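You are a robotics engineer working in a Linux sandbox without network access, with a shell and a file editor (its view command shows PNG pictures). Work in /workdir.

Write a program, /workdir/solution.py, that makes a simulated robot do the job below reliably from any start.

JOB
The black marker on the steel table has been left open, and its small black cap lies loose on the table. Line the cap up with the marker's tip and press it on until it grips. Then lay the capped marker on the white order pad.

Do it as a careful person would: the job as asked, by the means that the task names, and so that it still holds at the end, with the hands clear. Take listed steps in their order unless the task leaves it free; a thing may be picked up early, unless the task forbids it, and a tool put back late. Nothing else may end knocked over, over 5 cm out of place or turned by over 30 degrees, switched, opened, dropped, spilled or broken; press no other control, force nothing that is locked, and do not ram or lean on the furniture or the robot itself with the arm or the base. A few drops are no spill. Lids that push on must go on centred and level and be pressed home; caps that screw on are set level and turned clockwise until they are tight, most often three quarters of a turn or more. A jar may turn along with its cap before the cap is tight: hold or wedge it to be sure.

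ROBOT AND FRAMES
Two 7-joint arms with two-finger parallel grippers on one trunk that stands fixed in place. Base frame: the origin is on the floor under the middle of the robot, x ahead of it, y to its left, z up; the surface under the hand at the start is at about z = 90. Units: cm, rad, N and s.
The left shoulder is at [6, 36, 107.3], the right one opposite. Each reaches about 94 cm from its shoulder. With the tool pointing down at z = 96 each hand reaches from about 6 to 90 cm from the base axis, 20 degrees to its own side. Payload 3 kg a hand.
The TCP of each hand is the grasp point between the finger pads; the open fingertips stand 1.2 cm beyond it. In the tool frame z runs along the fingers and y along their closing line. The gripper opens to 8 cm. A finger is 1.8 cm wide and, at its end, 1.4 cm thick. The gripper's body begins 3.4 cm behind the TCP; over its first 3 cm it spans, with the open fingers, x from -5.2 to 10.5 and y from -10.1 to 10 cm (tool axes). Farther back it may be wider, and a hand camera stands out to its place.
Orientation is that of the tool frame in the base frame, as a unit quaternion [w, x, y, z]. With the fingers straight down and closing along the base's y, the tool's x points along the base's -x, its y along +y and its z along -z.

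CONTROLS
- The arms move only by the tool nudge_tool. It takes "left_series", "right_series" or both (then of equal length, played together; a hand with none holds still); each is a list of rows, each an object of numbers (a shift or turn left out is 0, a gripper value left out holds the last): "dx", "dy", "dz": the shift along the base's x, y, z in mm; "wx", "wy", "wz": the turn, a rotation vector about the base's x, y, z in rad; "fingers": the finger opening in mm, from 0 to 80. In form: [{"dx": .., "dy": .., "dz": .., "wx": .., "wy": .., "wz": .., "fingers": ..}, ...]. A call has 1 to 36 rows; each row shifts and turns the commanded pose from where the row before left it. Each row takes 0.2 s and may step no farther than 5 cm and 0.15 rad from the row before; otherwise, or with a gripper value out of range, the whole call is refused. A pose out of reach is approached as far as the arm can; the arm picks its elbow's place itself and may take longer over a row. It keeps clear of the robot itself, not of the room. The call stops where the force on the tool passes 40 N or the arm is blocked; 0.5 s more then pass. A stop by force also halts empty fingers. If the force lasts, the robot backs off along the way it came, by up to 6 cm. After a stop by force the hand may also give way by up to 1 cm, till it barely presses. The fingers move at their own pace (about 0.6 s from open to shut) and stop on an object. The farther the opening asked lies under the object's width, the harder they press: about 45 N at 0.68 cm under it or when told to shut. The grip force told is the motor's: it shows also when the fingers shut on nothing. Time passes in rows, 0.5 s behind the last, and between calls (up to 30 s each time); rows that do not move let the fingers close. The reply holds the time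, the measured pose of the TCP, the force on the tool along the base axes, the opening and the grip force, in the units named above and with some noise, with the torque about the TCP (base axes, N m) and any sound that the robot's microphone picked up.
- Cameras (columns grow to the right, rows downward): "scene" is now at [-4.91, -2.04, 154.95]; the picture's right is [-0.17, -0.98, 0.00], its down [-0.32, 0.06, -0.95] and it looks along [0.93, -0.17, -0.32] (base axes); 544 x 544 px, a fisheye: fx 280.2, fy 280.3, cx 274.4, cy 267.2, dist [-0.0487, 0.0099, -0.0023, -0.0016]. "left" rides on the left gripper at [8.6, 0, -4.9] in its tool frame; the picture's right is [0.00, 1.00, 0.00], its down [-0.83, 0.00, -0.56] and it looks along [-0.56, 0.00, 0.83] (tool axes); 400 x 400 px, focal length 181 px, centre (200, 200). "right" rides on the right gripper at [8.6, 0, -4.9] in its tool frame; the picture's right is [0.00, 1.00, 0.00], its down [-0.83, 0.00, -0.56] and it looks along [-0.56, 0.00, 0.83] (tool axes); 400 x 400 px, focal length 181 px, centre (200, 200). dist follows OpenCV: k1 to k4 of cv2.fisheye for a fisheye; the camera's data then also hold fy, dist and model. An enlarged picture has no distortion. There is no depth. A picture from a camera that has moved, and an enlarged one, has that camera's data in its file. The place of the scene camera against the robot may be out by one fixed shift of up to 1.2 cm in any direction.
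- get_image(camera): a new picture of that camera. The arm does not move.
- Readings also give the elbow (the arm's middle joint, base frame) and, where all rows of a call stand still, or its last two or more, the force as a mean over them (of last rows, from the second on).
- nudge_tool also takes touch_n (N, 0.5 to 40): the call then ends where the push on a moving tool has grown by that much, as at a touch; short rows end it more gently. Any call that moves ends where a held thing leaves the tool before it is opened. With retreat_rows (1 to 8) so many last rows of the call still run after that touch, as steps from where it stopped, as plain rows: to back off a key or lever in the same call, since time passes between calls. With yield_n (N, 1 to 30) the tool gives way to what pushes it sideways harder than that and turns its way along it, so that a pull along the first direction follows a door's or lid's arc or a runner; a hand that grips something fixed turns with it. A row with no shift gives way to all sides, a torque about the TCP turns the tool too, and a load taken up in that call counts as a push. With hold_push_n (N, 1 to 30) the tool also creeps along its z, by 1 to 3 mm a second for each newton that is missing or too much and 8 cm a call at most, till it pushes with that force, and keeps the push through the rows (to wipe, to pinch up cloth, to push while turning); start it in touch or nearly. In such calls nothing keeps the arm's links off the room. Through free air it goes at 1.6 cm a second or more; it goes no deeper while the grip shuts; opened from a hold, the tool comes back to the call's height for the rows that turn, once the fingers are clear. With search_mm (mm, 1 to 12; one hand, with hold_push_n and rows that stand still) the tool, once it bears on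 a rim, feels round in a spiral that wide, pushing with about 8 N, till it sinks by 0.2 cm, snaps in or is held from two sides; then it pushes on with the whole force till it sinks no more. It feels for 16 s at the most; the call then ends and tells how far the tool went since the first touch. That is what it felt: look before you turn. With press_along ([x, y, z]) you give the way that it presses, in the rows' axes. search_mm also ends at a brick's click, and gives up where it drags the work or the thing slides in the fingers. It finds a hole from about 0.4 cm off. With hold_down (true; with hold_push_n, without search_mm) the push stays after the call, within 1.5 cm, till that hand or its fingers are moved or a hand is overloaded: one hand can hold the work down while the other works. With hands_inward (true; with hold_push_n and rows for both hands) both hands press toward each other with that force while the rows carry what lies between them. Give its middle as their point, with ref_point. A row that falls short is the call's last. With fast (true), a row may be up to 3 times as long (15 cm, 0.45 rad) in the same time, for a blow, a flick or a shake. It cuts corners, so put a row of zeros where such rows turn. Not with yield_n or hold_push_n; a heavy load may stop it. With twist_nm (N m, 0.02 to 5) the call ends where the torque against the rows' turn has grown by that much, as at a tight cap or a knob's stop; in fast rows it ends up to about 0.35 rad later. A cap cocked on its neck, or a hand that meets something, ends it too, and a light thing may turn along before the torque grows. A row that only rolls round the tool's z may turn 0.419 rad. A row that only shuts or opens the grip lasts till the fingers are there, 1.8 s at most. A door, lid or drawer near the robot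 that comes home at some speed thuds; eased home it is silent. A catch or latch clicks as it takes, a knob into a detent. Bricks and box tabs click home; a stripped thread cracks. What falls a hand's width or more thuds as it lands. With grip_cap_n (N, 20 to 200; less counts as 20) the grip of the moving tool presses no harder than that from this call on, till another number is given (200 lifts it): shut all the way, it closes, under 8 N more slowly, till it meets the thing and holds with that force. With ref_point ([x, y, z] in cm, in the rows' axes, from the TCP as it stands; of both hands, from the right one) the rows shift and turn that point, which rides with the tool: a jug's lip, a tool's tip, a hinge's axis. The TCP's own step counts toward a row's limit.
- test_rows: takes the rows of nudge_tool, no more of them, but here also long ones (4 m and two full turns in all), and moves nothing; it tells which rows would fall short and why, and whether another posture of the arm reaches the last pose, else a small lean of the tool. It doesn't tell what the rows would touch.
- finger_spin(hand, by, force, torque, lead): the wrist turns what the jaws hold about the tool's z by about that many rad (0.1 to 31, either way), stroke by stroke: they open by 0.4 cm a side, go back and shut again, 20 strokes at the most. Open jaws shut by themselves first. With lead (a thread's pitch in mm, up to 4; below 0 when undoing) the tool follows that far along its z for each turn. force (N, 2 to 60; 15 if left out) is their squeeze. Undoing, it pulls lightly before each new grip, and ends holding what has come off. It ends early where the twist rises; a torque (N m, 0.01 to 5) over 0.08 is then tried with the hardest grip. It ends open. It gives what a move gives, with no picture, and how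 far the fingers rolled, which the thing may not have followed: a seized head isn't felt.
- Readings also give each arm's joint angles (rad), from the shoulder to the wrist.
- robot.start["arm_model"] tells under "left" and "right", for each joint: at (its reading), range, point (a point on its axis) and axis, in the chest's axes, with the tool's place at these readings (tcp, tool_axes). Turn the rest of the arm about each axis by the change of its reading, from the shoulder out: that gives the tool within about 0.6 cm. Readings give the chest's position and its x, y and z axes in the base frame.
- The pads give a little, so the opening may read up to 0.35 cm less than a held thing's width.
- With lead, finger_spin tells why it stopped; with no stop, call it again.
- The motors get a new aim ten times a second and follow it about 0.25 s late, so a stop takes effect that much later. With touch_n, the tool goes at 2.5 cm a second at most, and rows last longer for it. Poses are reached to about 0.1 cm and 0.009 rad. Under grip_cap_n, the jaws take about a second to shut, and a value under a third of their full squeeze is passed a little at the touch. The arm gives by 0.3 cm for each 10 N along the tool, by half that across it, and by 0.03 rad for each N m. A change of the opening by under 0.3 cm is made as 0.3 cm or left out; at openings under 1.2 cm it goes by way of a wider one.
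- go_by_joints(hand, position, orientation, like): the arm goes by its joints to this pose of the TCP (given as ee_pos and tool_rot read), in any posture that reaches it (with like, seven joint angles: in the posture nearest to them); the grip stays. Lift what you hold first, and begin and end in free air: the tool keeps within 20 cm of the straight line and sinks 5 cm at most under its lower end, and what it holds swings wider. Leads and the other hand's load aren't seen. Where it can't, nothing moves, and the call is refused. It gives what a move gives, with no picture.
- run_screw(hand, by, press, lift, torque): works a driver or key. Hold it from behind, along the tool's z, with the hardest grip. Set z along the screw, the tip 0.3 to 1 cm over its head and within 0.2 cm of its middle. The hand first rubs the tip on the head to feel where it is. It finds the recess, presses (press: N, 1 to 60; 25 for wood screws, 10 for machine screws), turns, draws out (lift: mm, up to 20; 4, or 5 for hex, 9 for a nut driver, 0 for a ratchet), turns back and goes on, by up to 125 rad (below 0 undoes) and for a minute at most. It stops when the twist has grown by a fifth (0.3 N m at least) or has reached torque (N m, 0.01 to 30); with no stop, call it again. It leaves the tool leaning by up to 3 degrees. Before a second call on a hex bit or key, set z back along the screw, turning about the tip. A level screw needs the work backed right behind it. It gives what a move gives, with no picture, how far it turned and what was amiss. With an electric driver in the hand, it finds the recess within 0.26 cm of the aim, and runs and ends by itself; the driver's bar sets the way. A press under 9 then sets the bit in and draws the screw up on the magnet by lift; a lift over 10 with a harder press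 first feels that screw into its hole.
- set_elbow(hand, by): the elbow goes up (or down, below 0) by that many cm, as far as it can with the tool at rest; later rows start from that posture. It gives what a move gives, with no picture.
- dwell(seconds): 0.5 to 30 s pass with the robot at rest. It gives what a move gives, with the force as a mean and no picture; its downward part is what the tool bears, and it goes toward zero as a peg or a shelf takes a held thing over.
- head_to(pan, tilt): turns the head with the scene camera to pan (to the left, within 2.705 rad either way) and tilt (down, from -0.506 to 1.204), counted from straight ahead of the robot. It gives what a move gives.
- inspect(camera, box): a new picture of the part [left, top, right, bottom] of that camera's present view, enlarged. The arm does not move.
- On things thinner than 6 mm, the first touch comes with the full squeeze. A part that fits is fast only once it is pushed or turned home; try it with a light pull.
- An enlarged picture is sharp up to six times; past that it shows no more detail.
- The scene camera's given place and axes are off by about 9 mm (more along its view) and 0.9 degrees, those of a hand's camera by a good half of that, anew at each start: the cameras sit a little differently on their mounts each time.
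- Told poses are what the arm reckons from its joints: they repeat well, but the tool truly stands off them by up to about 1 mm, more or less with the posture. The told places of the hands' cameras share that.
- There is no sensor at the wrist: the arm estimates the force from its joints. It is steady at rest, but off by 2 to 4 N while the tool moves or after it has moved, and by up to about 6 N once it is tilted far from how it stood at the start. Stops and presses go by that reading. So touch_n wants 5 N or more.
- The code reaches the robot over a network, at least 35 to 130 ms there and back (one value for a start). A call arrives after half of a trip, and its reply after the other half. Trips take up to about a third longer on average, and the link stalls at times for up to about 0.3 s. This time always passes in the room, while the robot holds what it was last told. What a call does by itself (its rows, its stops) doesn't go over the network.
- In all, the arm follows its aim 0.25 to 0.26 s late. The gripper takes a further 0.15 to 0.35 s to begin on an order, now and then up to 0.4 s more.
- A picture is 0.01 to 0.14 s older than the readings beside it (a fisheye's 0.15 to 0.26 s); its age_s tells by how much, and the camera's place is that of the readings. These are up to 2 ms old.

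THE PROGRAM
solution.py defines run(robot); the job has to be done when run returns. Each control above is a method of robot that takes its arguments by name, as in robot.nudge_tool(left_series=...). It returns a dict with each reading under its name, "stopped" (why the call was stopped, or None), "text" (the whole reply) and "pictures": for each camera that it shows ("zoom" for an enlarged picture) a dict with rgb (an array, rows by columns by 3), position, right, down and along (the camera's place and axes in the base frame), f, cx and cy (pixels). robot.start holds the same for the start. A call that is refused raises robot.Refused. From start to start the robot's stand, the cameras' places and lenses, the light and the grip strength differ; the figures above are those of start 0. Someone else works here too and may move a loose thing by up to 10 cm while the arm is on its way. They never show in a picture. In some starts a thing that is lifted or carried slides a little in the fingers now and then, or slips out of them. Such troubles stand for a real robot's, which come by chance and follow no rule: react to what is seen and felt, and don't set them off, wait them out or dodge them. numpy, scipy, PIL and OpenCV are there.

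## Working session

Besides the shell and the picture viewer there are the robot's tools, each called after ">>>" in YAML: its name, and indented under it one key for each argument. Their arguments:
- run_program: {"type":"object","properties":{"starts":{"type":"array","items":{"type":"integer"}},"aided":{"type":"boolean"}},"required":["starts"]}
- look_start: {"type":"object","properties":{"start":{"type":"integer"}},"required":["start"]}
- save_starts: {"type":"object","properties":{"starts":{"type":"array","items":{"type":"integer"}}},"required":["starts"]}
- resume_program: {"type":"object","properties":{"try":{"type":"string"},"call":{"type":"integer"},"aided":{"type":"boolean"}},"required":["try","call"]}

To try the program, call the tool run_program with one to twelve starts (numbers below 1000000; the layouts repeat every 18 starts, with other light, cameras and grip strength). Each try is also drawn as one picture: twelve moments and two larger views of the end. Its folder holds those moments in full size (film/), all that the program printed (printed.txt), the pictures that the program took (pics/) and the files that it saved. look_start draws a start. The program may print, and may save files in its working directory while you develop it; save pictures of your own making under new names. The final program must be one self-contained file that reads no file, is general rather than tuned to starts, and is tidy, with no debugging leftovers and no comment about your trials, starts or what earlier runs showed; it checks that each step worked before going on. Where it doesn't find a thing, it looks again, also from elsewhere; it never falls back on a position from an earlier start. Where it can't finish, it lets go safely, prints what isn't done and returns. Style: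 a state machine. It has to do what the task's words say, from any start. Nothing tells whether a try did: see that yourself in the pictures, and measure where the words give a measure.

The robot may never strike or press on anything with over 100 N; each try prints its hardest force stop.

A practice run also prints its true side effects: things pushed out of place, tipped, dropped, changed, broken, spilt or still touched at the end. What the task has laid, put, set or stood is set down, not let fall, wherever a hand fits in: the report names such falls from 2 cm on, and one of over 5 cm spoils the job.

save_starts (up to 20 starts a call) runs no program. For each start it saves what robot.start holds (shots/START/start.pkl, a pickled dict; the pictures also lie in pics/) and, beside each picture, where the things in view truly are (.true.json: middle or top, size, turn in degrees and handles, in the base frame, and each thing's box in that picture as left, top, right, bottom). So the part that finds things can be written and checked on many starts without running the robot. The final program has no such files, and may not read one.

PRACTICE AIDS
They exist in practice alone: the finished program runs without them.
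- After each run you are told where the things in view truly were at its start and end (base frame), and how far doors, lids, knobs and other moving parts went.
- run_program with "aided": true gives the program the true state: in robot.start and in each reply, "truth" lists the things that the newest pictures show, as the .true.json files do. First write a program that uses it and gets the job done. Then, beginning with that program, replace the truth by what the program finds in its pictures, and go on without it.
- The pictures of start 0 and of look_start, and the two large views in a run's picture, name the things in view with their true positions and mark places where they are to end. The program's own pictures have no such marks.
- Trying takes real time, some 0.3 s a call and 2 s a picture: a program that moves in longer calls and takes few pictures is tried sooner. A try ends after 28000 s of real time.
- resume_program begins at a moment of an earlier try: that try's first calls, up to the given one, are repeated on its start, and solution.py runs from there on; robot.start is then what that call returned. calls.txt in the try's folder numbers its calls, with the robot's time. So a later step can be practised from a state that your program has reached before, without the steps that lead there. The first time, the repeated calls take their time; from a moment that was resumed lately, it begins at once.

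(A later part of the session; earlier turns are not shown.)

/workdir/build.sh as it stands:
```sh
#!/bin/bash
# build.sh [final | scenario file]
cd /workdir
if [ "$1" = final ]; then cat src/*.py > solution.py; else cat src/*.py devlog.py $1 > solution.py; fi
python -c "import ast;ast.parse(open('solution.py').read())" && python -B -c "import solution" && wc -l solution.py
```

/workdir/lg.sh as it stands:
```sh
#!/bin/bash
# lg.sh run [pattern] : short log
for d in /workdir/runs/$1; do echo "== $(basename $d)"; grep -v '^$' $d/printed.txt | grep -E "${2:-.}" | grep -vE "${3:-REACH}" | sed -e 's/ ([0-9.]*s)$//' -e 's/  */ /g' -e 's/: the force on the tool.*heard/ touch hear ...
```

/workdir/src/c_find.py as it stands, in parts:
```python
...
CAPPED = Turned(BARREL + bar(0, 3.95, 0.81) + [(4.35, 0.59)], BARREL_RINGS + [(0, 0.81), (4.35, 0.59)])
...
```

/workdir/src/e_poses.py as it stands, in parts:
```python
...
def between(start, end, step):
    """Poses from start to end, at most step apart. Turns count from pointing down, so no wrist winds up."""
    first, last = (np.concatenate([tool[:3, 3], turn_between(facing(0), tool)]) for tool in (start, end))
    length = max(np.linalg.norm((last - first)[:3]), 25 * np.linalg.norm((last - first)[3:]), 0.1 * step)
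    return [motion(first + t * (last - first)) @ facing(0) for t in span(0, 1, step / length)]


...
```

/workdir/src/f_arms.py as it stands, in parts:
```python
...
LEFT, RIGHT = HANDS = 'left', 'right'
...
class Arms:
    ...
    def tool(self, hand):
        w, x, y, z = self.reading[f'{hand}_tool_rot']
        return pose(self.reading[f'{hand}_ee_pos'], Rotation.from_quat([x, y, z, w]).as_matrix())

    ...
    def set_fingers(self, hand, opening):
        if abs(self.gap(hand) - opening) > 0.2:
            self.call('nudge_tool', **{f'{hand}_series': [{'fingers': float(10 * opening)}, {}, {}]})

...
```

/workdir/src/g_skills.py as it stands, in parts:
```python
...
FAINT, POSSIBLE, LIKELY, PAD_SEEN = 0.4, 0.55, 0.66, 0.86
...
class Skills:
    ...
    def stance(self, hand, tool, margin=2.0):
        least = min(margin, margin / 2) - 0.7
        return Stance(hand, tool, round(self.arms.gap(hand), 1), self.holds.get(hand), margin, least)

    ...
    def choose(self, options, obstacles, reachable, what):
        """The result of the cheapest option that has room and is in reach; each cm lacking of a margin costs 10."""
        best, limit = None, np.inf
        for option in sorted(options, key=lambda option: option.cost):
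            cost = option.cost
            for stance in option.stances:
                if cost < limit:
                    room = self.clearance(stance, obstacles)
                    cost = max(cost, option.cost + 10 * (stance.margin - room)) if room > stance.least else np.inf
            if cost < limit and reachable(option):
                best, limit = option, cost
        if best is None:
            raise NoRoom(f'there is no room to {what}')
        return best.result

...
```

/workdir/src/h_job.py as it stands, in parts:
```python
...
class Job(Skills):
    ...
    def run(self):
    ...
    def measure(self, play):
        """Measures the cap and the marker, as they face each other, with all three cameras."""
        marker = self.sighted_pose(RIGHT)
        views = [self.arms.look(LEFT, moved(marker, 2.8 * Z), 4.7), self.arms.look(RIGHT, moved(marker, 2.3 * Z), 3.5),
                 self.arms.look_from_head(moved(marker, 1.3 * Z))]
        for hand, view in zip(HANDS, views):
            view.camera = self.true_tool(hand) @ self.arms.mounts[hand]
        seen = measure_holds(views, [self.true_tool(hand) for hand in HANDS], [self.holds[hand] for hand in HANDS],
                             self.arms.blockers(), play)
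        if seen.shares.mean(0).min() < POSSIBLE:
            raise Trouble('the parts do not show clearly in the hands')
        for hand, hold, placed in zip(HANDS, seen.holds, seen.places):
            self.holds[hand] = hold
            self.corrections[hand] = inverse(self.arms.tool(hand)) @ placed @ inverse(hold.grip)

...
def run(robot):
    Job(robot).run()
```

View /workdir/v.png

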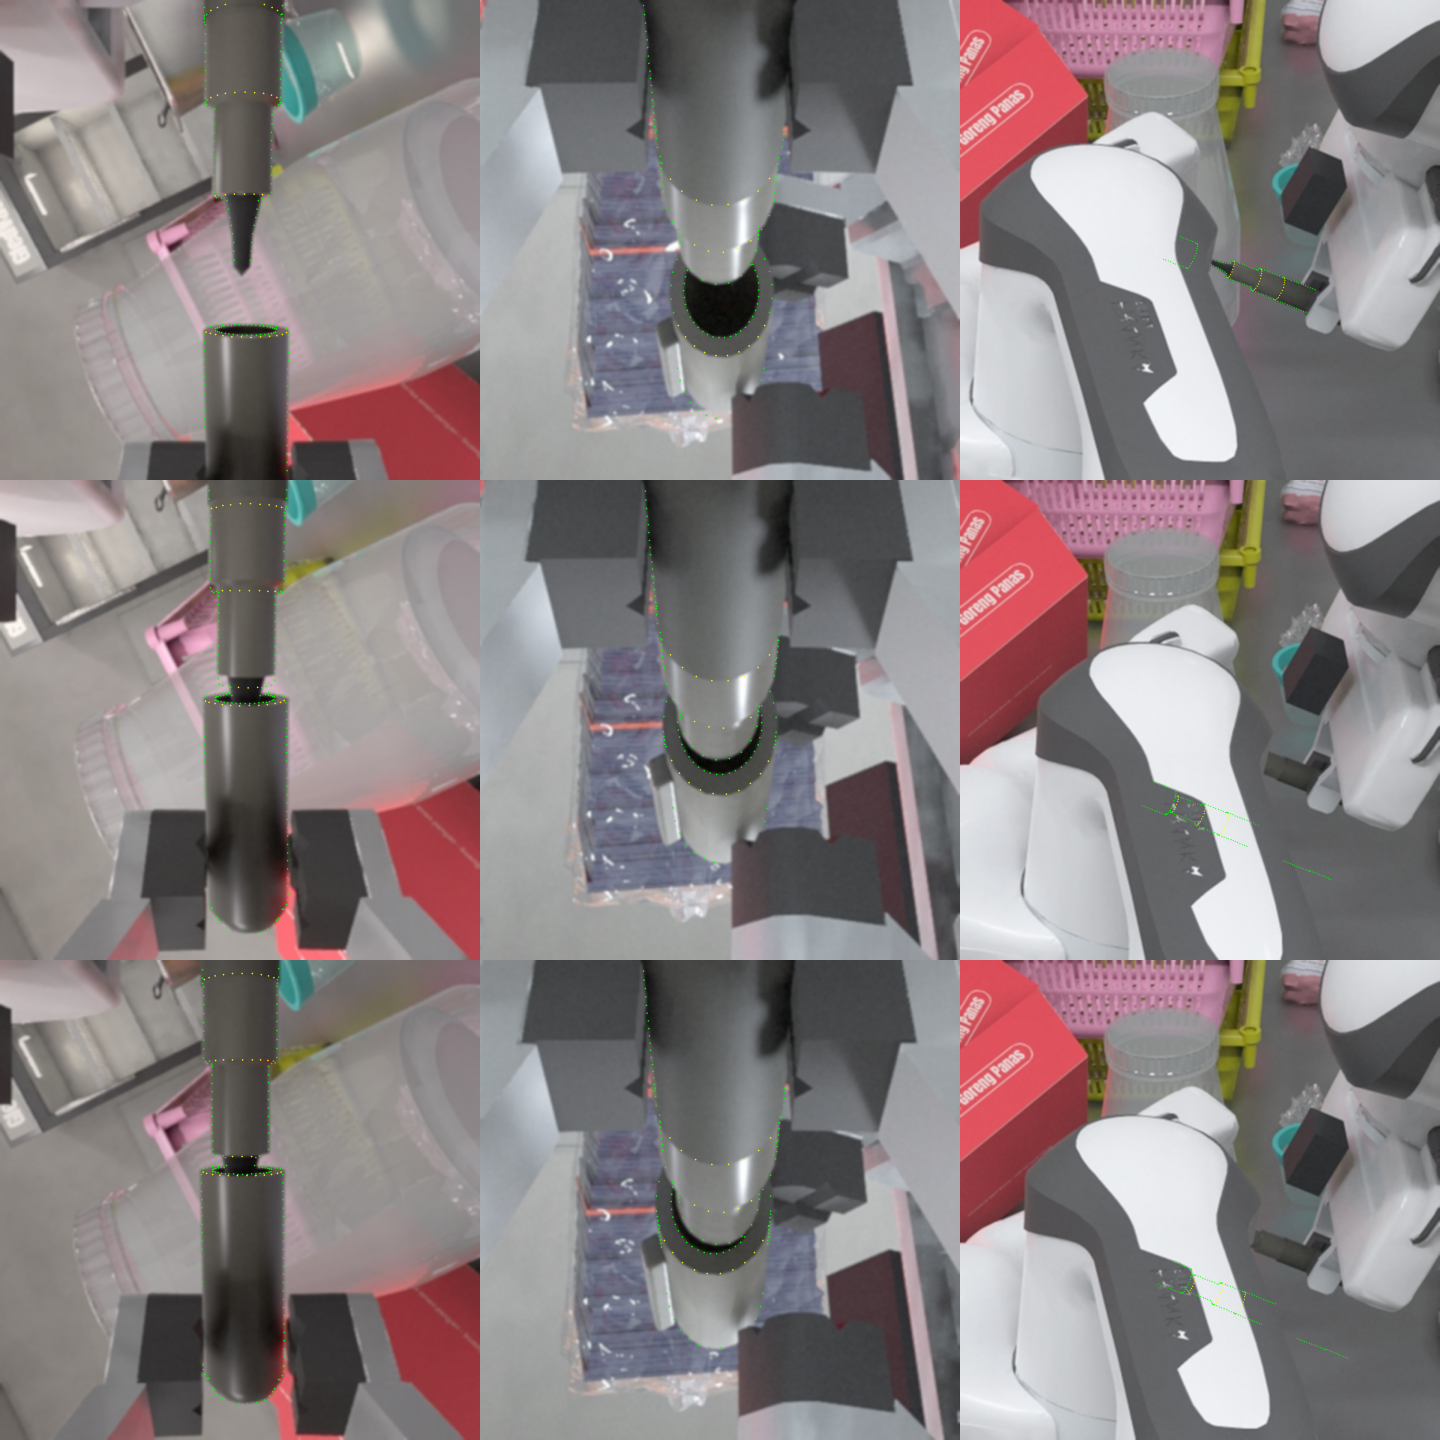

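```bash
cd /workdir; python - <<'E'
def edit(p,*pairs):
    s=open(p).read()
    for a,b in pairs:
        assert s.count(a)==1,a
        s=s.replace(a,b)
    open(p,'w').write(s)
edit('src/h_job.py',("if seen.shares.mean(0).min() < POSSIBLE:","if np.median(seen.shares, axis=0).min() < POSSIBLE:"))
edit('src/g_skills.py',('''"""The result of the cheapest option that has room and is in reach; each cm lacking of a margin costs 10."""''',
'''"""The result of the cheapest option that has room and is in reach; a tight fit adds to the cost."""'''),
('''                    cost = max(cost, option.cost + 10 * (stance.margin - room)) if room > stance.least else np.inf
''','''                    lack = max(0, stance.margin - room)
                    cost = max(cost, option.cost + 8 * lack * (1 + lack)) if room > stance.least else np.inf
'''))
E
ls sc_*; cat > sc_capped.py <<'E'


def scenario(job):
    """Dev: the capped marker falls out of the fingers at some point of its way to the pad."""
    arms = job.arms
    seed = int(abs(arms.robot.start['left_ee_pos'][0]) * 100)
    old, state = arms.move, dict(n=0, done=False)
    def move(goals, **k):
        hold = job.holds.get(RIGHT)
        if RIGHT in goals and hold and hold.shape is CAPPED and not state['done']:
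            a, b = arms.tool(RIGHT), goals[RIGHT]
            if np.linalg.norm((a - b)[:3, 3]) > 12:
                state['done'] = True
                ps = between(a, b, 1.0); part = [0.05, 0.3, 0.5, 0.7, 0.95][seed % 5]
                old({RIGHT: ps[int(part * len(ps))]}, **k)
                arms.set_fingers(RIGHT, 2.6); arms.set_fingers(RIGHT, 0)
                print('DROPPED', part, arms.tool(RIGHT)[:3, 3])
                return old({RIGHT: arms.tool(RIGHT)})
        return old(goals, **k)
    arms.move = move
    job.run()
E
./build.sh sc_capped.py
```

```text
sc_line.py
sc_neg.py
sc_slot.py
1741 solution.py
```

>>> run_program:
  starts: [116,117,118,119,120,121]
  aided: true

```text
start 116: the program ran to its end; ended at 227 s after 209 calls; force stops 0; side effects: none; picture: runs/026_start116/film.png
truly, at the start (base frame, cm): marker middle [69.3, -9.5, 90.7], turned -78.0 degrees; order pad middle [65.8, 11.8, 90.7], turned -66.0 degrees; box lid middle [62.9, 33.2, 96.1], turned to 98.4 degrees (shut 98.0, open 0.0); corner tab middle [59.8, -23.5, 92.5], turned to 0.0 degrees (shut 89.0, open 0.0); corner tab middle [60.0, -23.5, 92.5], turned to -0.0 degrees (shut 89.0, open 0.0); fried-chicken box middle [65.8, 34.4, 95.9], turned -67.0 degrees; side wall panel middle [51.8, -27.8, 92.5], turned to -0.0 degrees (shut 80.0, open 0.0); side wall panel middle [51.6, -27.9, 92.5], turned to -0.0 degrees (shut 80.0, open 0.0); side wall panel middle [52.1, -28.1, 92.4], turned to -0.0 degrees (shut 80.0, open 0.0); side wall panel middle [51.5, -28.4, 92.3], turned to 0.0 degrees (shut 80.0, open 0.0); lid side flap middle [67.7, -19.8, 92.5], turned to -0.0 degrees (shut 101.0, open 0.0); lid side flap middle [67.6, -20.1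, 92.3], turned to 0.0 degrees (shut 101.0, open 0.0); lid side flap middle [68.0, -20.4, 92.3], turned to -0.0 degrees (shut 101.0, open 0.0); back wall panel middle [65.4, -34.8, 92.5], turned to -0.1 degrees (shut 83.0, open 0.0); stiff spare blank middle [63.6, -35.8, 92.0], turned -61.0 degrees; stiff spare blank middle [63.4, -35.9, 91.9], turned -62.0 degrees
truly, at the end (base frame, cm): marker middle [62.8, 13.9, 91.5], turned -72.0 degrees; order pad middle [65.9, 11.8, 90.7], turned -66.0 degrees; corner tab middle [43.3, -32.0, 92.5], turned to 0.0 degrees (shut 89.0, open 0.0); corner tab middle [43.5, -31.7, 92.5], turned to 0.0 degrees (shut 89.0, open 0.0); corner tab middle [43.2, -32.5, 92.3], turned to 0.0 degrees (shut 89.0, open 0.0); side wall panel middle [51.6, -27.9, 92.5], turned to -0.0 degrees (shut 80.0, open 0.0); side wall panel middle [51.8, -27.8, 92.5], turned to -0.0 degrees (shut 80.0, open 0.0); box lid middle [62.9, 33.2, 96.1], turned to 98.4 degrees (shut 98.0, open 0.0); front wall panel middle [49.1, -43.1, 92.5], turned to 0.0 degrees (shut 83.0, open 0.0); front wall panel middle [49.0, -43.5, 92.3], turned to 0.0 degrees (shut 83.0, open 0.0); blue-backed box blank middle [57.3, -39.0, 92.5], turned -63.0 degrees; fried-chicken box middle [65.8, 34.4, 95.9], turned -67.0 degrees; corner tab middle [59.8, -23.5, 92.5], turned to 0.0 degrees (shut 89.0, open 0.0); stiff spare blank middle [63.4, -35.9, 91.9], turned -62.0 degrees; stiff spare blank middle [63.6, -35.8, 92.0], turned -61.0 degrees; lid side flap middle [68.5, 25.8, 96.5], turned to 99.4 degrees (shut 104.0, open 0.0)
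truly, parts that move: box lid turns from 98 (shut) to 0 (open) degrees: 98.4 at the start, 98.4 to 98.4 on the way, 98.4 at the end; corner tab turns from 89 (shut) to 0 (open) degrees: 0 at the start, 0 to 0 on the way, 0 at the end; corner tab turns from 89 (shut) to 0 (open) degrees: -0 at the start, -0 to -0 on the way, -0 at the end; side wall panel turns from 80 (shut) to 0 (open) degrees: -0 at the start, -0 to -0 on the way, -0 at the end; side wall panel turns from 80 (shut) to 0 (open) degrees: -0 at the start, -0 to -0 on the way, -0 at the end; side wall panel turns from 80 (shut) to 0 (open) degrees: -0 at the start, -0 to -0 on the way, -0 at the end; side wall panel turns from 80 (shut) to 0 (open) degrees: 0 at the start, 0 to 0 on the way, 0 at the end; lid side flap turns from 101 (shut) to 0 (open) degrees: -0 at the start, -0 to -0 on the way, -0 at the end

start 117: the program ran to its end; ended at 204 s after 175 calls; force stops 0; side effects: none; picture: runs/026_start117/film.png
truly, at the start (base frame, cm): marker middle [69.3, -14.5, 90.7], turned -78.0 degrees; order pad middle [65.8, 6.8, 90.7], turned -66.0 degrees; box lid middle [62.9, 28.2, 96.1], turned to 98.4 degrees (shut 98.0, open 0.0); corner tab middle [59.8, -28.5, 92.5], turned to 0.0 degrees (shut 89.0, open 0.0); corner tab middle [60.0, -28.5, 92.5], turned to -0.0 degrees (shut 89.0, open 0.0); back wall panel middle [65.4, -39.8, 92.5], turned to -0.1 degrees (shut 83.0, open 0.0); fried-chicken box middle [65.8, 29.4, 95.9], turned -67.0 degrees; stiff spare blank middle [63.6, -41.1, 92.2], turned -62.0 degrees; stiff spare blank middle [63.6, -40.8, 92.0], turned -61.0 degrees; side wall panel middle [51.8, -32.8, 92.5], turned to -0.0 degrees (shut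 80.0, open 0.0); side wall panel middle [51.6, -32.9, 92.5], turned to -0.0 degrees (shut 80.0, open 0.0); stiff spare blank middle [63.4, -40.9, 91.9], turned -62.0 degrees; side wall panel middle [51.5, -33.4, 92.3], turned to 0.0 degrees (shut 80.0, open 0.0); blue-backed box blank middle [57.3, -44.0, 92.5], turned -63.0 degrees; stiff spare blank middle [63.5, -41.3, 91.6], turned -64.0 degrees; stiff spare blank middle [63.5, -40.7, 91.2], turned -62.0 degrees
truly, at the end (base frame, cm): marker middle [63.1, 8.9, 91.5], turned -75.0 degrees; order pad middle [66.0, 6.8, 90.7], turned -66.0 degrees; corner tab middle [43.3, -37.0, 92.5], turned to 0.0 degrees (shut 89.0, open 0.0); corner tab middle [43.5, -36.7, 92.5], turned to 0.0 degrees (shut 89.0, open 0.0); side wall panel middle [51.6, -32.9, 92.5], turned to -0.0 degrees (shut 80.0, open 0.0); side wall panel middle [51.8, -32.8, 92.5], turned to -0.0 degrees (shut 80.0, open 0.0); corner tab middle [43.2, -37.5, 92.3], turned to 0.0 degrees (shut 89.0, open 0.0); box lid middle [62.9, 28.2, 96.1], turned to 98.4 degrees (shut 98.0, open 0.0); corner tab middle [59.8, -28.5, 92.5], turned to 0.0 degrees (shut 89.0, open 0.0); front wall panel middle [49.1, -48.1, 92.5], turned to 0.0 degrees (shut 83.0, open 0.0); blue-backed box blank middle [57.3, -44.0, 92.5], turned -63.0 degrees; front wall panel middle [49.0, -48.5, 92.3], turned to 0.0 degrees (shut 83.0, open 0.0); fried-chicken box middle [65.8, 29.4, 95.9], turned -67.0 degrees; stiff spare blank middle [63.4, -40.9, 91.9], turned -62.0 degrees; stiff spare blank middle [63.6, -40.8, 92.0], turned -61.0 degrees; stiff spare blank middle [63.5, -41.3, 91.6], turned -64.0 degrees
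truly, parts that move: box lid turns from 98 (shut) to 0 (open) degrees: 98.4 at the start, 98.4 to 98.4 on the way, 98.4 at the end; corner tab turns from 89 (shut) to 0 (open) degrees: 0 at the start, 0 to 0 on the way, 0 at the end; corner tab turns from 89 (shut) to 0 (open) degrees: -0 at the start, -0 to -0 on the way, -0 at the end; back wall panel turns from 83 (shut) to 0 (open) degrees: -0.1 at the start, -0.1 to -0.1 on the way, -0.1 at the end; side wall panel turns from 80 (shut) to 0 (open) degrees: -0 at the start, -0 to -0 on the way, -0 at the end; side wall panel turns from 80 (shut) to 0 (open) degrees: -0 at the start, -0 to -0 on the way, -0 at the end; side wall panel turns from 80 (shut) to 0 (open) degrees: 0 at the start, 0 to 0 on the way, 0 at the end; lid side flap turns from 101 (shut) to 0 (open) degrees: -0 at the start, -0 to -0 on the way, -0 at the end

start 118: the program ran to its end; ended at 209 s after 182 calls; force stops 0; side effects: none; picture: runs/026_start118/film.png
truly, at the start (base frame, cm): marker middle [74.3, -9.5, 90.7], turned -78.0 degrees; order pad middle [70.8, 11.8, 90.7], turned -66.0 degrees; box lid middle [67.9, 33.2, 96.1], turned to 98.4 degrees (shut 98.0, open 0.0); fried-chicken box middle [70.8, 34.4, 95.9], turned -67.0 degrees; corner tab middle [64.8, -23.5, 92.5], turned to 0.0 degrees (shut 89.0, open 0.0); corner tab middle [65.0, -23.5, 92.5], turned to -0.0 degrees (shut 89.0, open 0.0); side wall panel middle [56.8, -27.8, 92.5], turned to -0.0 degrees (shut 80.0, open 0.0); side wall panel middle [56.6, -27.9, 92.5], turned to -0.0 degrees (shut 80.0, open 0.0); side wall panel middle [56.5, -28.4, 92.3], turned to 0.0 degrees (shut 80.0, open 0.0); lid side flap middle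 [72.7, -19.8, 92.5], turned to -0.0 degrees (shut 101.0, open 0.0); lid side flap middle [72.6, -20.1, 92.3], turned to 0.0 degrees (shut 101.0, open 0.0); back wall panel middle [70.4, -34.8, 92.5], turned to -0.1 degrees (shut 83.0, open 0.0); stiff spare blank middle [68.6, -36.1, 92.2], turned -62.0 degrees; stiff spare blank middle [68.6, -35.8, 92.0], turned -61.0 degrees; stiff spare blank middle [68.4, -35.9, 91.9], turned -62.0 degrees; stiff spare blank middle [68.7, -35.9, 91.8], turned -64.0 degrees
truly, at the end (base frame, cm): marker middle [68.5, 11.1, 91.5], turned -97.0 degrees; order pad middle [70.8, 11.8, 90.7], turned -66.0 degrees; corner tab middle [48.3, -32.0, 92.5], turned to 0.0 degrees (shut 89.0, open 0.0); corner tab middle [48.5, -31.7, 92.5], turned to 0.0 degrees (shut 89.0, open 0.0); side wall panel middle [56.6, -27.9, 92.5], turned to -0.0 degrees (shut 80.0, open 0.0); front wall panel middle [54.1, -43.1, 92.5], turned to 0.0 degrees (shut 83.0, open 0.0); front wall panel middle [54.0, -43.5, 92.3], turned to 0.0 degrees (shut 83.0, open 0.0); box lid middle [67.9, 33.2, 96.1], turned to 98.4 degrees (shut 98.0, open 0.0); blue-backed box blank middle [62.3, -39.0, 92.5], turned -63.0 degrees; corner tab middle [64.8, -23.5, 92.5], turned to 0.0 degrees (shut 89.0, open 0.0); fried-chicken box middle [70.8, 34.4, 95.9], turned -67.0 degrees; stiff spare blank middle [68.4, -35.9, 91.9], turned -62.0 degrees; stiff spare blank middle [68.6, -35.8, 92.0], turned -61.0 degrees; stiff spare blank middle [68.5, -36.3, 91.6], turned -64.0 degrees; stiff spare blank middle [68.3, -35.8, 91.1], turned -62.0 degrees; stiff spare blank middle [68.5, -35.7, 91.2], turned -62.0 degrees
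truly, parts that move: box lid turns from 98 (shut) to 0 (open) degrees: 98.4 at the start, 98.4 to 98.4 on the way, 98.4 at the end; corner tab turns from 89 (shut) to 0 (open) degrees: 0 at the start, 0 to 0 on the way, 0 at the end; corner tab turns from 89 (shut) to 0 (open) degrees: -0 at the start, -0 to -0 on the way, -0 at the end; side wall panel turns from 80 (shut) to 0 (open) degrees: -0 at the start, -0 to -0 on the way, -0 at the end; side wall panel turns from 80 (shut) to 0 (open) degrees: -0 at the start, -0 to -0 on the way, -0 at the end; side wall panel turns from 80 (shut) to 0 (open) degrees: 0 at the start, 0 to 0 on the way, 0 at the end; lid side flap turns from 101 (shut) to 0 (open) degrees: -0 at the start, -0 to -0 on the way, -0 at the end; lid side flap turns from 101 (shut) to 0 (open) degrees: 0 at the start, 0 to 0 on the way, 0 at the end

start 119: the program ran to its end; ended at 200 s after 174 calls; force stops 0; side effects: none; picture: runs/026_start119/film.png
truly, at the start (base frame, cm): marker middle [69.3, -9.5, 90.7], turned -78.0 degrees; order pad middle [65.8, 11.8, 90.7], turned -66.0 degrees; box lid middle [62.9, 33.2, 96.1], turned to 98.4 degrees (shut 98.0, open 0.0); side wall panel middle [51.6, -27.9, 92.5], turned to -0.0 degrees (shut 80.0, open 0.0); side wall panel middle [51.8, -27.8, 92.5], turned to -0.0 degrees (shut 80.0, open 0.0); side wall panel middle [51.5, -28.4, 92.3], turned to 0.0 degrees (shut 80.0, open 0.0); corner tab middle [59.8, -23.5, 92.5], turned to 0.0 degrees (shut 89.0, open 0.0); corner tab middle [60.0, -23.5, 92.5], turned to -0.0 degrees (shut 89.0, open 0.0); fried-chicken box middle [65.8, 34.4, 95.9], turned -67.0 degrees; corner tab middle [43.5, -31.7,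 92.5], turned to 0.0 degrees (shut 89.0, open 0.0); corner tab middle [43.7, -32.1, 92.4], turned to 0.0 degrees (shut 89.0, open 0.0); corner tab middle [43.3, -32.0, 92.5], turned to 0.0 degrees (shut 89.0, open 0.0); corner tab middle [43.2, -32.5, 92.3], turned to 0.0 degrees (shut 89.0, open 0.0); lid side flap middle [67.7, -19.8, 92.5], turned to -0.0 degrees (shut 101.0, open 0.0); bottle cap middle [75.9, 1.7, 108.5], turned -70.0 degrees; blue-backed box blank middle [57.3, -39.0, 92.5], turned -63.0 degrees
truly, at the end (base frame, cm): marker middle [63.7, 11.1, 91.5], turned -105.0 degrees; order pad middle [65.8, 11.8, 90.7], turned -66.0 degrees; corner tab middle [43.3, -32.0, 92.5], turned to 0.0 degrees (shut 89.0, open 0.0); corner tab middle [43.5, -31.7, 92.5], turned to 0.0 degrees (shut 89.0, open 0.0); corner tab middle [43.2, -32.5, 92.3], turned to 0.0 degrees (shut 89.0, open 0.0); side wall panel middle [51.6, -27.9, 92.5], turned to -0.0 degrees (shut 80.0, open 0.0); side wall panel middle [51.8, -27.8, 92.5], turned to -0.0 degrees (shut 80.0, open 0.0); box lid middle [62.9, 33.2, 96.1], turned to 98.4 degrees (shut 98.0, open 0.0); front wall panel middle [49.1, -43.1, 92.5], turned to 0.0 degrees (shut 83.0, open 0.0); front wall panel middle [49.0, -43.5, 92.3], turned to 0.0 degrees (shut 83.0, open 0.0); blue-backed box blank middle [57.3, -39.0, 92.5], turned -63.0 degrees; fried-chicken box middle [65.8, 34.4, 95.9], turned -67.0 degrees; corner tab middle [59.8, -23.5, 92.5], turned to 0.0 degrees (shut 89.0, open 0.0); stiff spare blank middle [63.4, -35.9, 91.9], turned -62.0 degrees; stiff spare blank middle [63.6, -35.8, 92.0], turned -61.0 degrees; lid side flap middle [68.5, 25.8, 96.5], turned to 99.4 degrees (shut 104.0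, open 0.0)
truly, parts that move: box lid turns from 98 (shut) to 0 (open) degrees: 98.4 at the start, 98.4 to 98.4 on the way, 98.4 at the end; side wall panel turns from 80 (shut) to 0 (open) degrees: -0 at the start, -0 to -0 on the way, -0 at the end; side wall panel turns from 80 (shut) to 0 (open) degrees: -0 at the start, -0 to -0 on the way, -0 at the end; side wall panel turns from 80 (shut) to 0 (open) degrees: 0 at the start, 0 to 0 on the way, 0 at the end; corner tab turns from 89 (shut) to 0 (open) degrees: 0 at the start, 0 to 0 on the way, 0 at the end; corner tab turns from 89 (shut) to 0 (open) degrees: -0 at the start, -0 to -0 on the way, -0 at the end; corner tab turns from 89 (shut) to 0 (open) degrees: 0 at the start, 0 to 0 on the way, 0 at the end; corner tab turns from 89 (shut) to 0 (open) degrees: 0 at the start, 0 to 0 on the way, 0 at the end

start 120: the program ran to its end; ended at 197 s after 181 calls; force stops 0; side effects: none; picture: runs/026_start120/film.png
truly, at the start (base frame, cm): marker middle [74.3, -9.5, 90.7], turned -78.0 degrees; order pad middle [70.8, 11.8, 90.7], turned -66.0 degrees; lid side flap middle [73.5, 25.8, 96.5], turned to 99.4 degrees (shut 104.0, open 0.0); side wall panel middle [56.6, -27.9, 92.5], turned to -0.0 degrees (shut 80.0, open 0.0); side wall panel middle [56.8, -27.8, 92.5], turned to -0.0 degrees (shut 80.0, open 0.0); box lid middle [67.9, 33.2, 96.1], turned to 98.4 degrees (shut 98.0, open 0.0); side wall panel middle [56.5, -28.4, 92.3], turned to 0.0 degrees (shut 80.0, open 0.0); corner tab middle [48.5, -31.7, 92.5], turned to 0.0 degrees (shut 89.0, open 0.0); corner tab middle [48.3, -32.0, 92.5], turned to 0.0 degrees (shut 89.0, open 0.0); corner tab middle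 [48.2, -32.5, 92.3], turned to 0.0 degrees (shut 89.0, open 0.0); bottle cap middle [80.9, 1.7, 108.5], turned -70.0 degrees; corner tab middle [64.8, -23.5, 92.5], turned to 0.0 degrees (shut 89.0, open 0.0); fried-chicken box middle [70.8, 34.4, 95.9], turned -67.0 degrees; marker cap middle [67.1, -6.0, 92.1], turned -90.0 degrees; lid side flap middle [72.8, -19.8, 92.5], turned to -0.0 degrees (shut 101.0, open 0.0); fried-chicken box middle [86.7, 15.5, 97.9], turned -44.0 degrees
truly, at the end (base frame, cm): marker middle [68.3, 11.2, 91.5], turned -101.0 degrees; order pad middle [70.9, 11.9, 90.7], turned -66.0 degrees; corner tab middle [48.3, -32.0, 92.5], turned to 0.0 degrees (shut 89.0, open 0.0); corner tab middle [48.5, -31.7, 92.5], turned to 0.0 degrees (shut 89.0, open 0.0); corner tab middle [48.2, -32.5, 92.3], turned to 0.0 degrees (shut 89.0, open 0.0); side wall panel middle [56.6, -27.9, 92.5], turned to -0.0 degrees (shut 80.0, open 0.0); front wall panel middle [54.1, -43.1, 92.5], turned to 0.0 degrees (shut 83.0, open 0.0); front wall panel middle [54.0, -43.4, 92.3], turned to 0.0 degrees (shut 83.0, open 0.0); box lid middle [67.9, 33.2, 96.1], turned to 98.4 degrees (shut 98.0, open 0.0); blue-backed box blank middle [62.3, -39.0, 92.5], turned -63.0 degrees; corner tab middle [64.8, -23.5, 92.5], turned to 0.0 degrees (shut 89.0, open 0.0); fried-chicken box middle [70.8, 34.4, 95.9], turned -67.0 degrees; stiff spare blank middle [68.6, -36.1, 92.2], turned -62.0 degrees; stiff spare blank middle [68.4, -35.8, 91.9], turned -62.0 degrees; stiff spare blank middle [68.6, -35.8, 92.0], turned -61.0 degrees; stiff spare blank middle [68.5, -36.3, 91.6], turned -64.0 degrees
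truly, parts that move: lid side flap turns from 104 (shut) to 0 (open) degrees: 99.4 at the start, 99.4 to 99.4 on the way, 99.4 at the end; side wall panel turns from 80 (shut) to 0 (open) degrees: -0 at the start, -0 to -0 on the way, -0 at the end; side wall panel turns from 80 (shut) to 0 (open) degrees: -0 at the start, -0 to -0 on the way, -0 at the end; box lid turns from 98 (shut) to 0 (open) degrees: 98.4 at the start, 98.4 to 98.4 on the way, 98.4 at the end; side wall panel turns from 80 (shut) to 0 (open) degrees: 0 at the start, 0 to 0 on the way, 0 at the end; corner tab turns from 89 (shut) to 0 (open) degrees: 0 at the start, 0 to 0 on the way, 0 at the end; corner tab turns from 89 (shut) to 0 (open) degrees: 0 at the start, 0 to 0 on the way, 0 at the end; corner tab turns from 89 (shut) to 0 (open) degrees: 0 at the start, 0 to 0 on the way, 0 at the end

start 121: the program ran to its end; ended at 616 s after 683 calls; force stops 0; side effects: marker/cap tipped; picture: runs/026_start121/film.png
truly, at the start (base frame, cm): marker middle [69.3, -9.5, 90.7], turned -78.0 degrees; order pad middle [65.8, 11.8, 90.7], turned -66.0 degrees; side wall panel middle [51.8, -27.8, 92.5], turned to -0.0 degrees (shut 80.0, open 0.0); side wall panel middle [51.6, -27.9, 92.5], turned to -0.0 degrees (shut 80.0, open 0.0); corner tab middle [59.8, -23.5, 92.5], turned to 0.0 degrees (shut 89.0, open 0.0); corner tab middle [60.0, -23.5, 92.5], turned to -0.0 degrees (shut 89.0, open 0.0); corner tab middle [59.6, -23.9, 92.3], turned to 0.0 degrees (shut 89.0, open 0.0); side wall panel middle [51.5, -28.4, 92.3], turned to 0.0 degrees (shut 80.0, open 0.0); corner tab middle [43.5, -31.7, 92.5], turned to 0.0 degrees (shut 89.0, open 0.0);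 corner tab middle [43.7, -32.1, 92.4], turned to 0.0 degrees (shut 89.0, open 0.0); corner tab middle [43.3, -32.0, 92.5], turned to 0.0 degrees (shut 89.0, open 0.0); lid side flap middle [67.7, -19.8, 92.5], turned to -0.0 degrees (shut 101.0, open 0.0); lid side flap middle [67.6, -20.1, 92.3], turned to 0.0 degrees (shut 101.0, open 0.0); lid side flap middle [68.0, -20.4, 92.3], turned to -0.0 degrees (shut 101.0, open 0.0); corner tab middle [43.2, -32.5, 92.3], turned to 0.0 degrees (shut 89.0, open 0.0); marker cap middle [62.1, -6.0, 92.1], turned -90.0 degrees
truly, at the end (base frame, cm): marker middle [69.9, -8.9, 90.8], turned -71.0 degrees; order pad middle [65.8, 11.8, 90.7], turned -66.0 degrees; corner tab middle [43.3, -32.0, 92.5], turned to 0.0 degrees (shut 89.0, open 0.0); corner tab middle [43.5, -31.7, 92.5], turned to 0.0 degrees (shut 89.0, open 0.0); corner tab middle [43.7, -32.1, 92.4], turned to 0.0 degrees (shut 89.0, open 0.0); corner tab middle [43.3, -32.2, 92.3], turned to 0.0 degrees (shut 89.0, open 0.0); corner tab middle [43.2, -32.5, 92.3], turned to 0.0 degrees (shut 89.0, open 0.0); side wall panel middle [51.6, -27.9, 92.5], turned to -0.0 degrees (shut 80.0, open 0.0); side wall panel middle [51.8, -27.8, 92.5], turned to -0.0 degrees (shut 80.0, open 0.0); side wall panel middle [51.5, -28.4, 92.3], turned to -0.0 degrees (shut 80.0, open 0.0); side wall panel middle [51.7, -28.2, 92.3], turned to -0.0 degrees (shut 80.0, open 0.0); box lid middle [62.9, 33.2, 96.1], turned to 98.4 degrees (shut 98.0, open 0.0); front wall panel middle [49.1, -43.1, 92.5], turned to 0.0 degrees (shut 83.0, open 0.0); front wall panel middle [49.2, -43.0, 92.5], turned to 0.0 degrees (shut 83.0, open 0.0); front wall panel middle [49.0,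 -43.5, 92.3], turned to 0.0 degrees (shut 83.0, open 0.0); blue-backed box blank middle [57.3, -39.0, 92.5], turned -63.0 degrees
truly, parts that move: side wall panel turns from 80 (shut) to 0 (open) degrees: -0 at the start, -0 to -0 on the way, -0 at the end; side wall panel turns from 80 (shut) to 0 (open) degrees: -0 at the start, -0 to -0 on the way, -0 at the end; corner tab turns from 89 (shut) to 0 (open) degrees: 0 at the start, 0 to 0 on the way, 0 at the end; corner tab turns from 89 (shut) to 0 (open) degrees: -0 at the start, -0 to -0 on the way, -0 at the end; corner tab turns from 89 (shut) to 0 (open) degrees: 0 at the start, 0 to 0 on the way, 0 at the end; side wall panel turns from 80 (shut) to 0 (open) degrees: 0 at the start, 0 to 0 on the way, -0 at the end; corner tab turns from 89 (shut) to 0 (open) degrees: 0 at the start, 0 to 0 on the way, 0 at the end; corner tab turns from 89 (shut) to 0 (open) degrees: 0 at the start, 0 to 0 on the way, 0 at the end
```

```bash
cd /workdir; W=175 ./lg.sh '026_start121' '^[A-Z]|pick_up|oriented|EXC|let_go|stopped|measure|end_shade|push_cap' 'zzz' | head -70;  W=165 ./lg.sh '026_start1[12][06789]' '^[A-Z]|oriented' 'zzz' | head -50
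```

```text
== 026_start121
 [46 #49] pick_up left gap 1.63 F 20.7 grip [-0.01 0. 3.21] [0.01 0. 1. ]
 [65 #67] pick_up right gap 1.39 F 20.9 grip [-4.55 0. 0.69] [-1. 0. 0.02]
 [76 #80] call ['left_series'] stopped=stopped in row 3 (left hand): the held thing left the tool; the commanded pose is now the measured one heard=thud
LINE_UP: the part has slipped out of the left hand
 [100 #111] oriented CAP [ 48.95 -13.24 92.89] stand sh 0.68 TRUE ker[66.0, -33.2, 97.3]-91.0/90
 [144 #152] oriented CAP [ 44.94 -23.71 93.41] stand sh 0.57 TRUE ker[66.1, -46.2, 97.3]-90.0/90
 [208 #198] end_shade 0.51 CAP [ 37.26 -19.57 90.81] -19 sh 0.26
 [212 #202] end_shade 0.99 CAP [ 37.3 -19. 90.81] 152 sh 0.29
 [212 #202] oriented CAP [ 37.96 -20.2 90.74] 161 sh 0.63 TRUE ker[66.1, -56.7, 97.3]-90.0/90
TAKE_CAP: there is no room to look from above
TAKE_CAP: there is no room to look from above
TAKE_CAP: there is no room to look from above
 [267 #284] call ['right_series'] stopped=stopped in row 6 (right hand) touch heard=None
 [270 #286] let_go right MARKER [70.08 -9.01 90.8 ] 19 sh 1.00
SURVEY: the cap is not to be seen
TAKE_CAP: there is no room to look from above
TAKE_CAP: there is no room to look from above
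TAKE_CAP: there is no room to look from above
SURVEY: the cap is not to be seen
TAKE_CAP: there is no room to look from above
TAKE_CAP: there is no room to look from above
TAKE_CAP: there is no room to look from above
SURVEY: the cap is not to be seen
SURVEY: the cap is not to be seen
TAKE_CAP: there is no room to look from above
TAKE_CAP: there is no room to look from above
Not done: putting the cap on the marker and laying it on the order pad.
== 026_start116
DROPPED 0.5 [58.55 -0.82 97.98]
LAY_DOWN: the part has slipped out of the right hand
 [164 #159] oriented CAPPED [59.82 -0.98 91. ] -8 sh 0.84 TRUE ker[59.1, -0.8, 90.8]-94.0/89 cap[64.7, -1.7, 90.9]135.0/89
 [214 #202] oriented CAPPED [63.42 13.91 91.79] 14 sh 0.82 TRUE ker[62.8, 13.9, 91.5]-72.0/89 cap[68.3, 15.2, 91.6]149.0/89
The capped marker lies on the order pad.
== 026_start117
DROPPED 0.5 [58.07 -5.51 97.96]
LAY_DOWN: the part has slipped out of the right hand
 [143 #124] oriented CAPPED [59.91 -6. 90.66] -5 sh 0.80 TRUE ker[58.8, -5.9, 90.8]-95.0/89 cap[64.4, -6.5, 90.9]86.0/89
 [192 #169] oriented CAPPED [63.82 9.1 91.9 ] 14 sh 0.83 TRUE ker[63.1, 8.9, 91.5]-75.0/90 cap[68.6, 10.2, 91.6]105.0/90
The capped marker lies on the order pad.
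== 026_start118
DROPPED 0.7 [62.43 4.4 98.02]
LAY_DOWN: the part has slipped out of the right hand
 [143 #128] oriented CAPPED [63.27 0.89 90.96] 2 sh 0.84 TRUE ker[62.8, 0.9, 90.8]-88.0/89 cap[68.4, 1.0, 90.9]94.0/89
 [194 #171] oriented CAPPED [68.96 11.08 91.58] -7 sh 0.80 TRUE ker[68.5, 11.1, 91.5]-97.0/89 cap[74.1, 10.3, 91.6]84.0/89
The capped marker lies on the order pad.
== 026_start119
DROPPED 0.5 [58.34 -0.19 98. ]
LAY_DOWN: the part has slipped out of the right hand
 [136 #124] oriented CAPPED [59.05 -4.02 91.18] -13 sh 0.68 TRUE ker[58.6, -4.0, 90.8]-104.0/89 cap[64.1, -5.2, 90.9]75.0/89
 [187 #166] oriented CAPPED [64.26 11.03 91.8 ] -14 sh 0.98 TRUE ker[63.7, 11.1, 91.5]-105.0/89 cap[69.2, 9.9, 91.6]75.0/89
The capped marker lies on the order pad.
== 026_start120
DROPPED 0.95 [64.18 10.32 96.95]
LAY_DOWN: the part has slipped out of the right hand
 [131 #120] oriented CAPPED [67.45 10.52 91.8 ] 4 sh 0.91 TRUE ker[66.7, 10.5, 91.5]-82.0/89 cap[72.3, 10.8, 91.6]-149.0/89
 [183 #170] oriented CAPPED [69.12 11.04 91.74] -14 sh 0.76 TRUE ker[68.3, 11.2, 91.5]-101.0/89 cap[73.8, 9.7, 91.6]173.0/89
The capped marker lies on the order pad.
```

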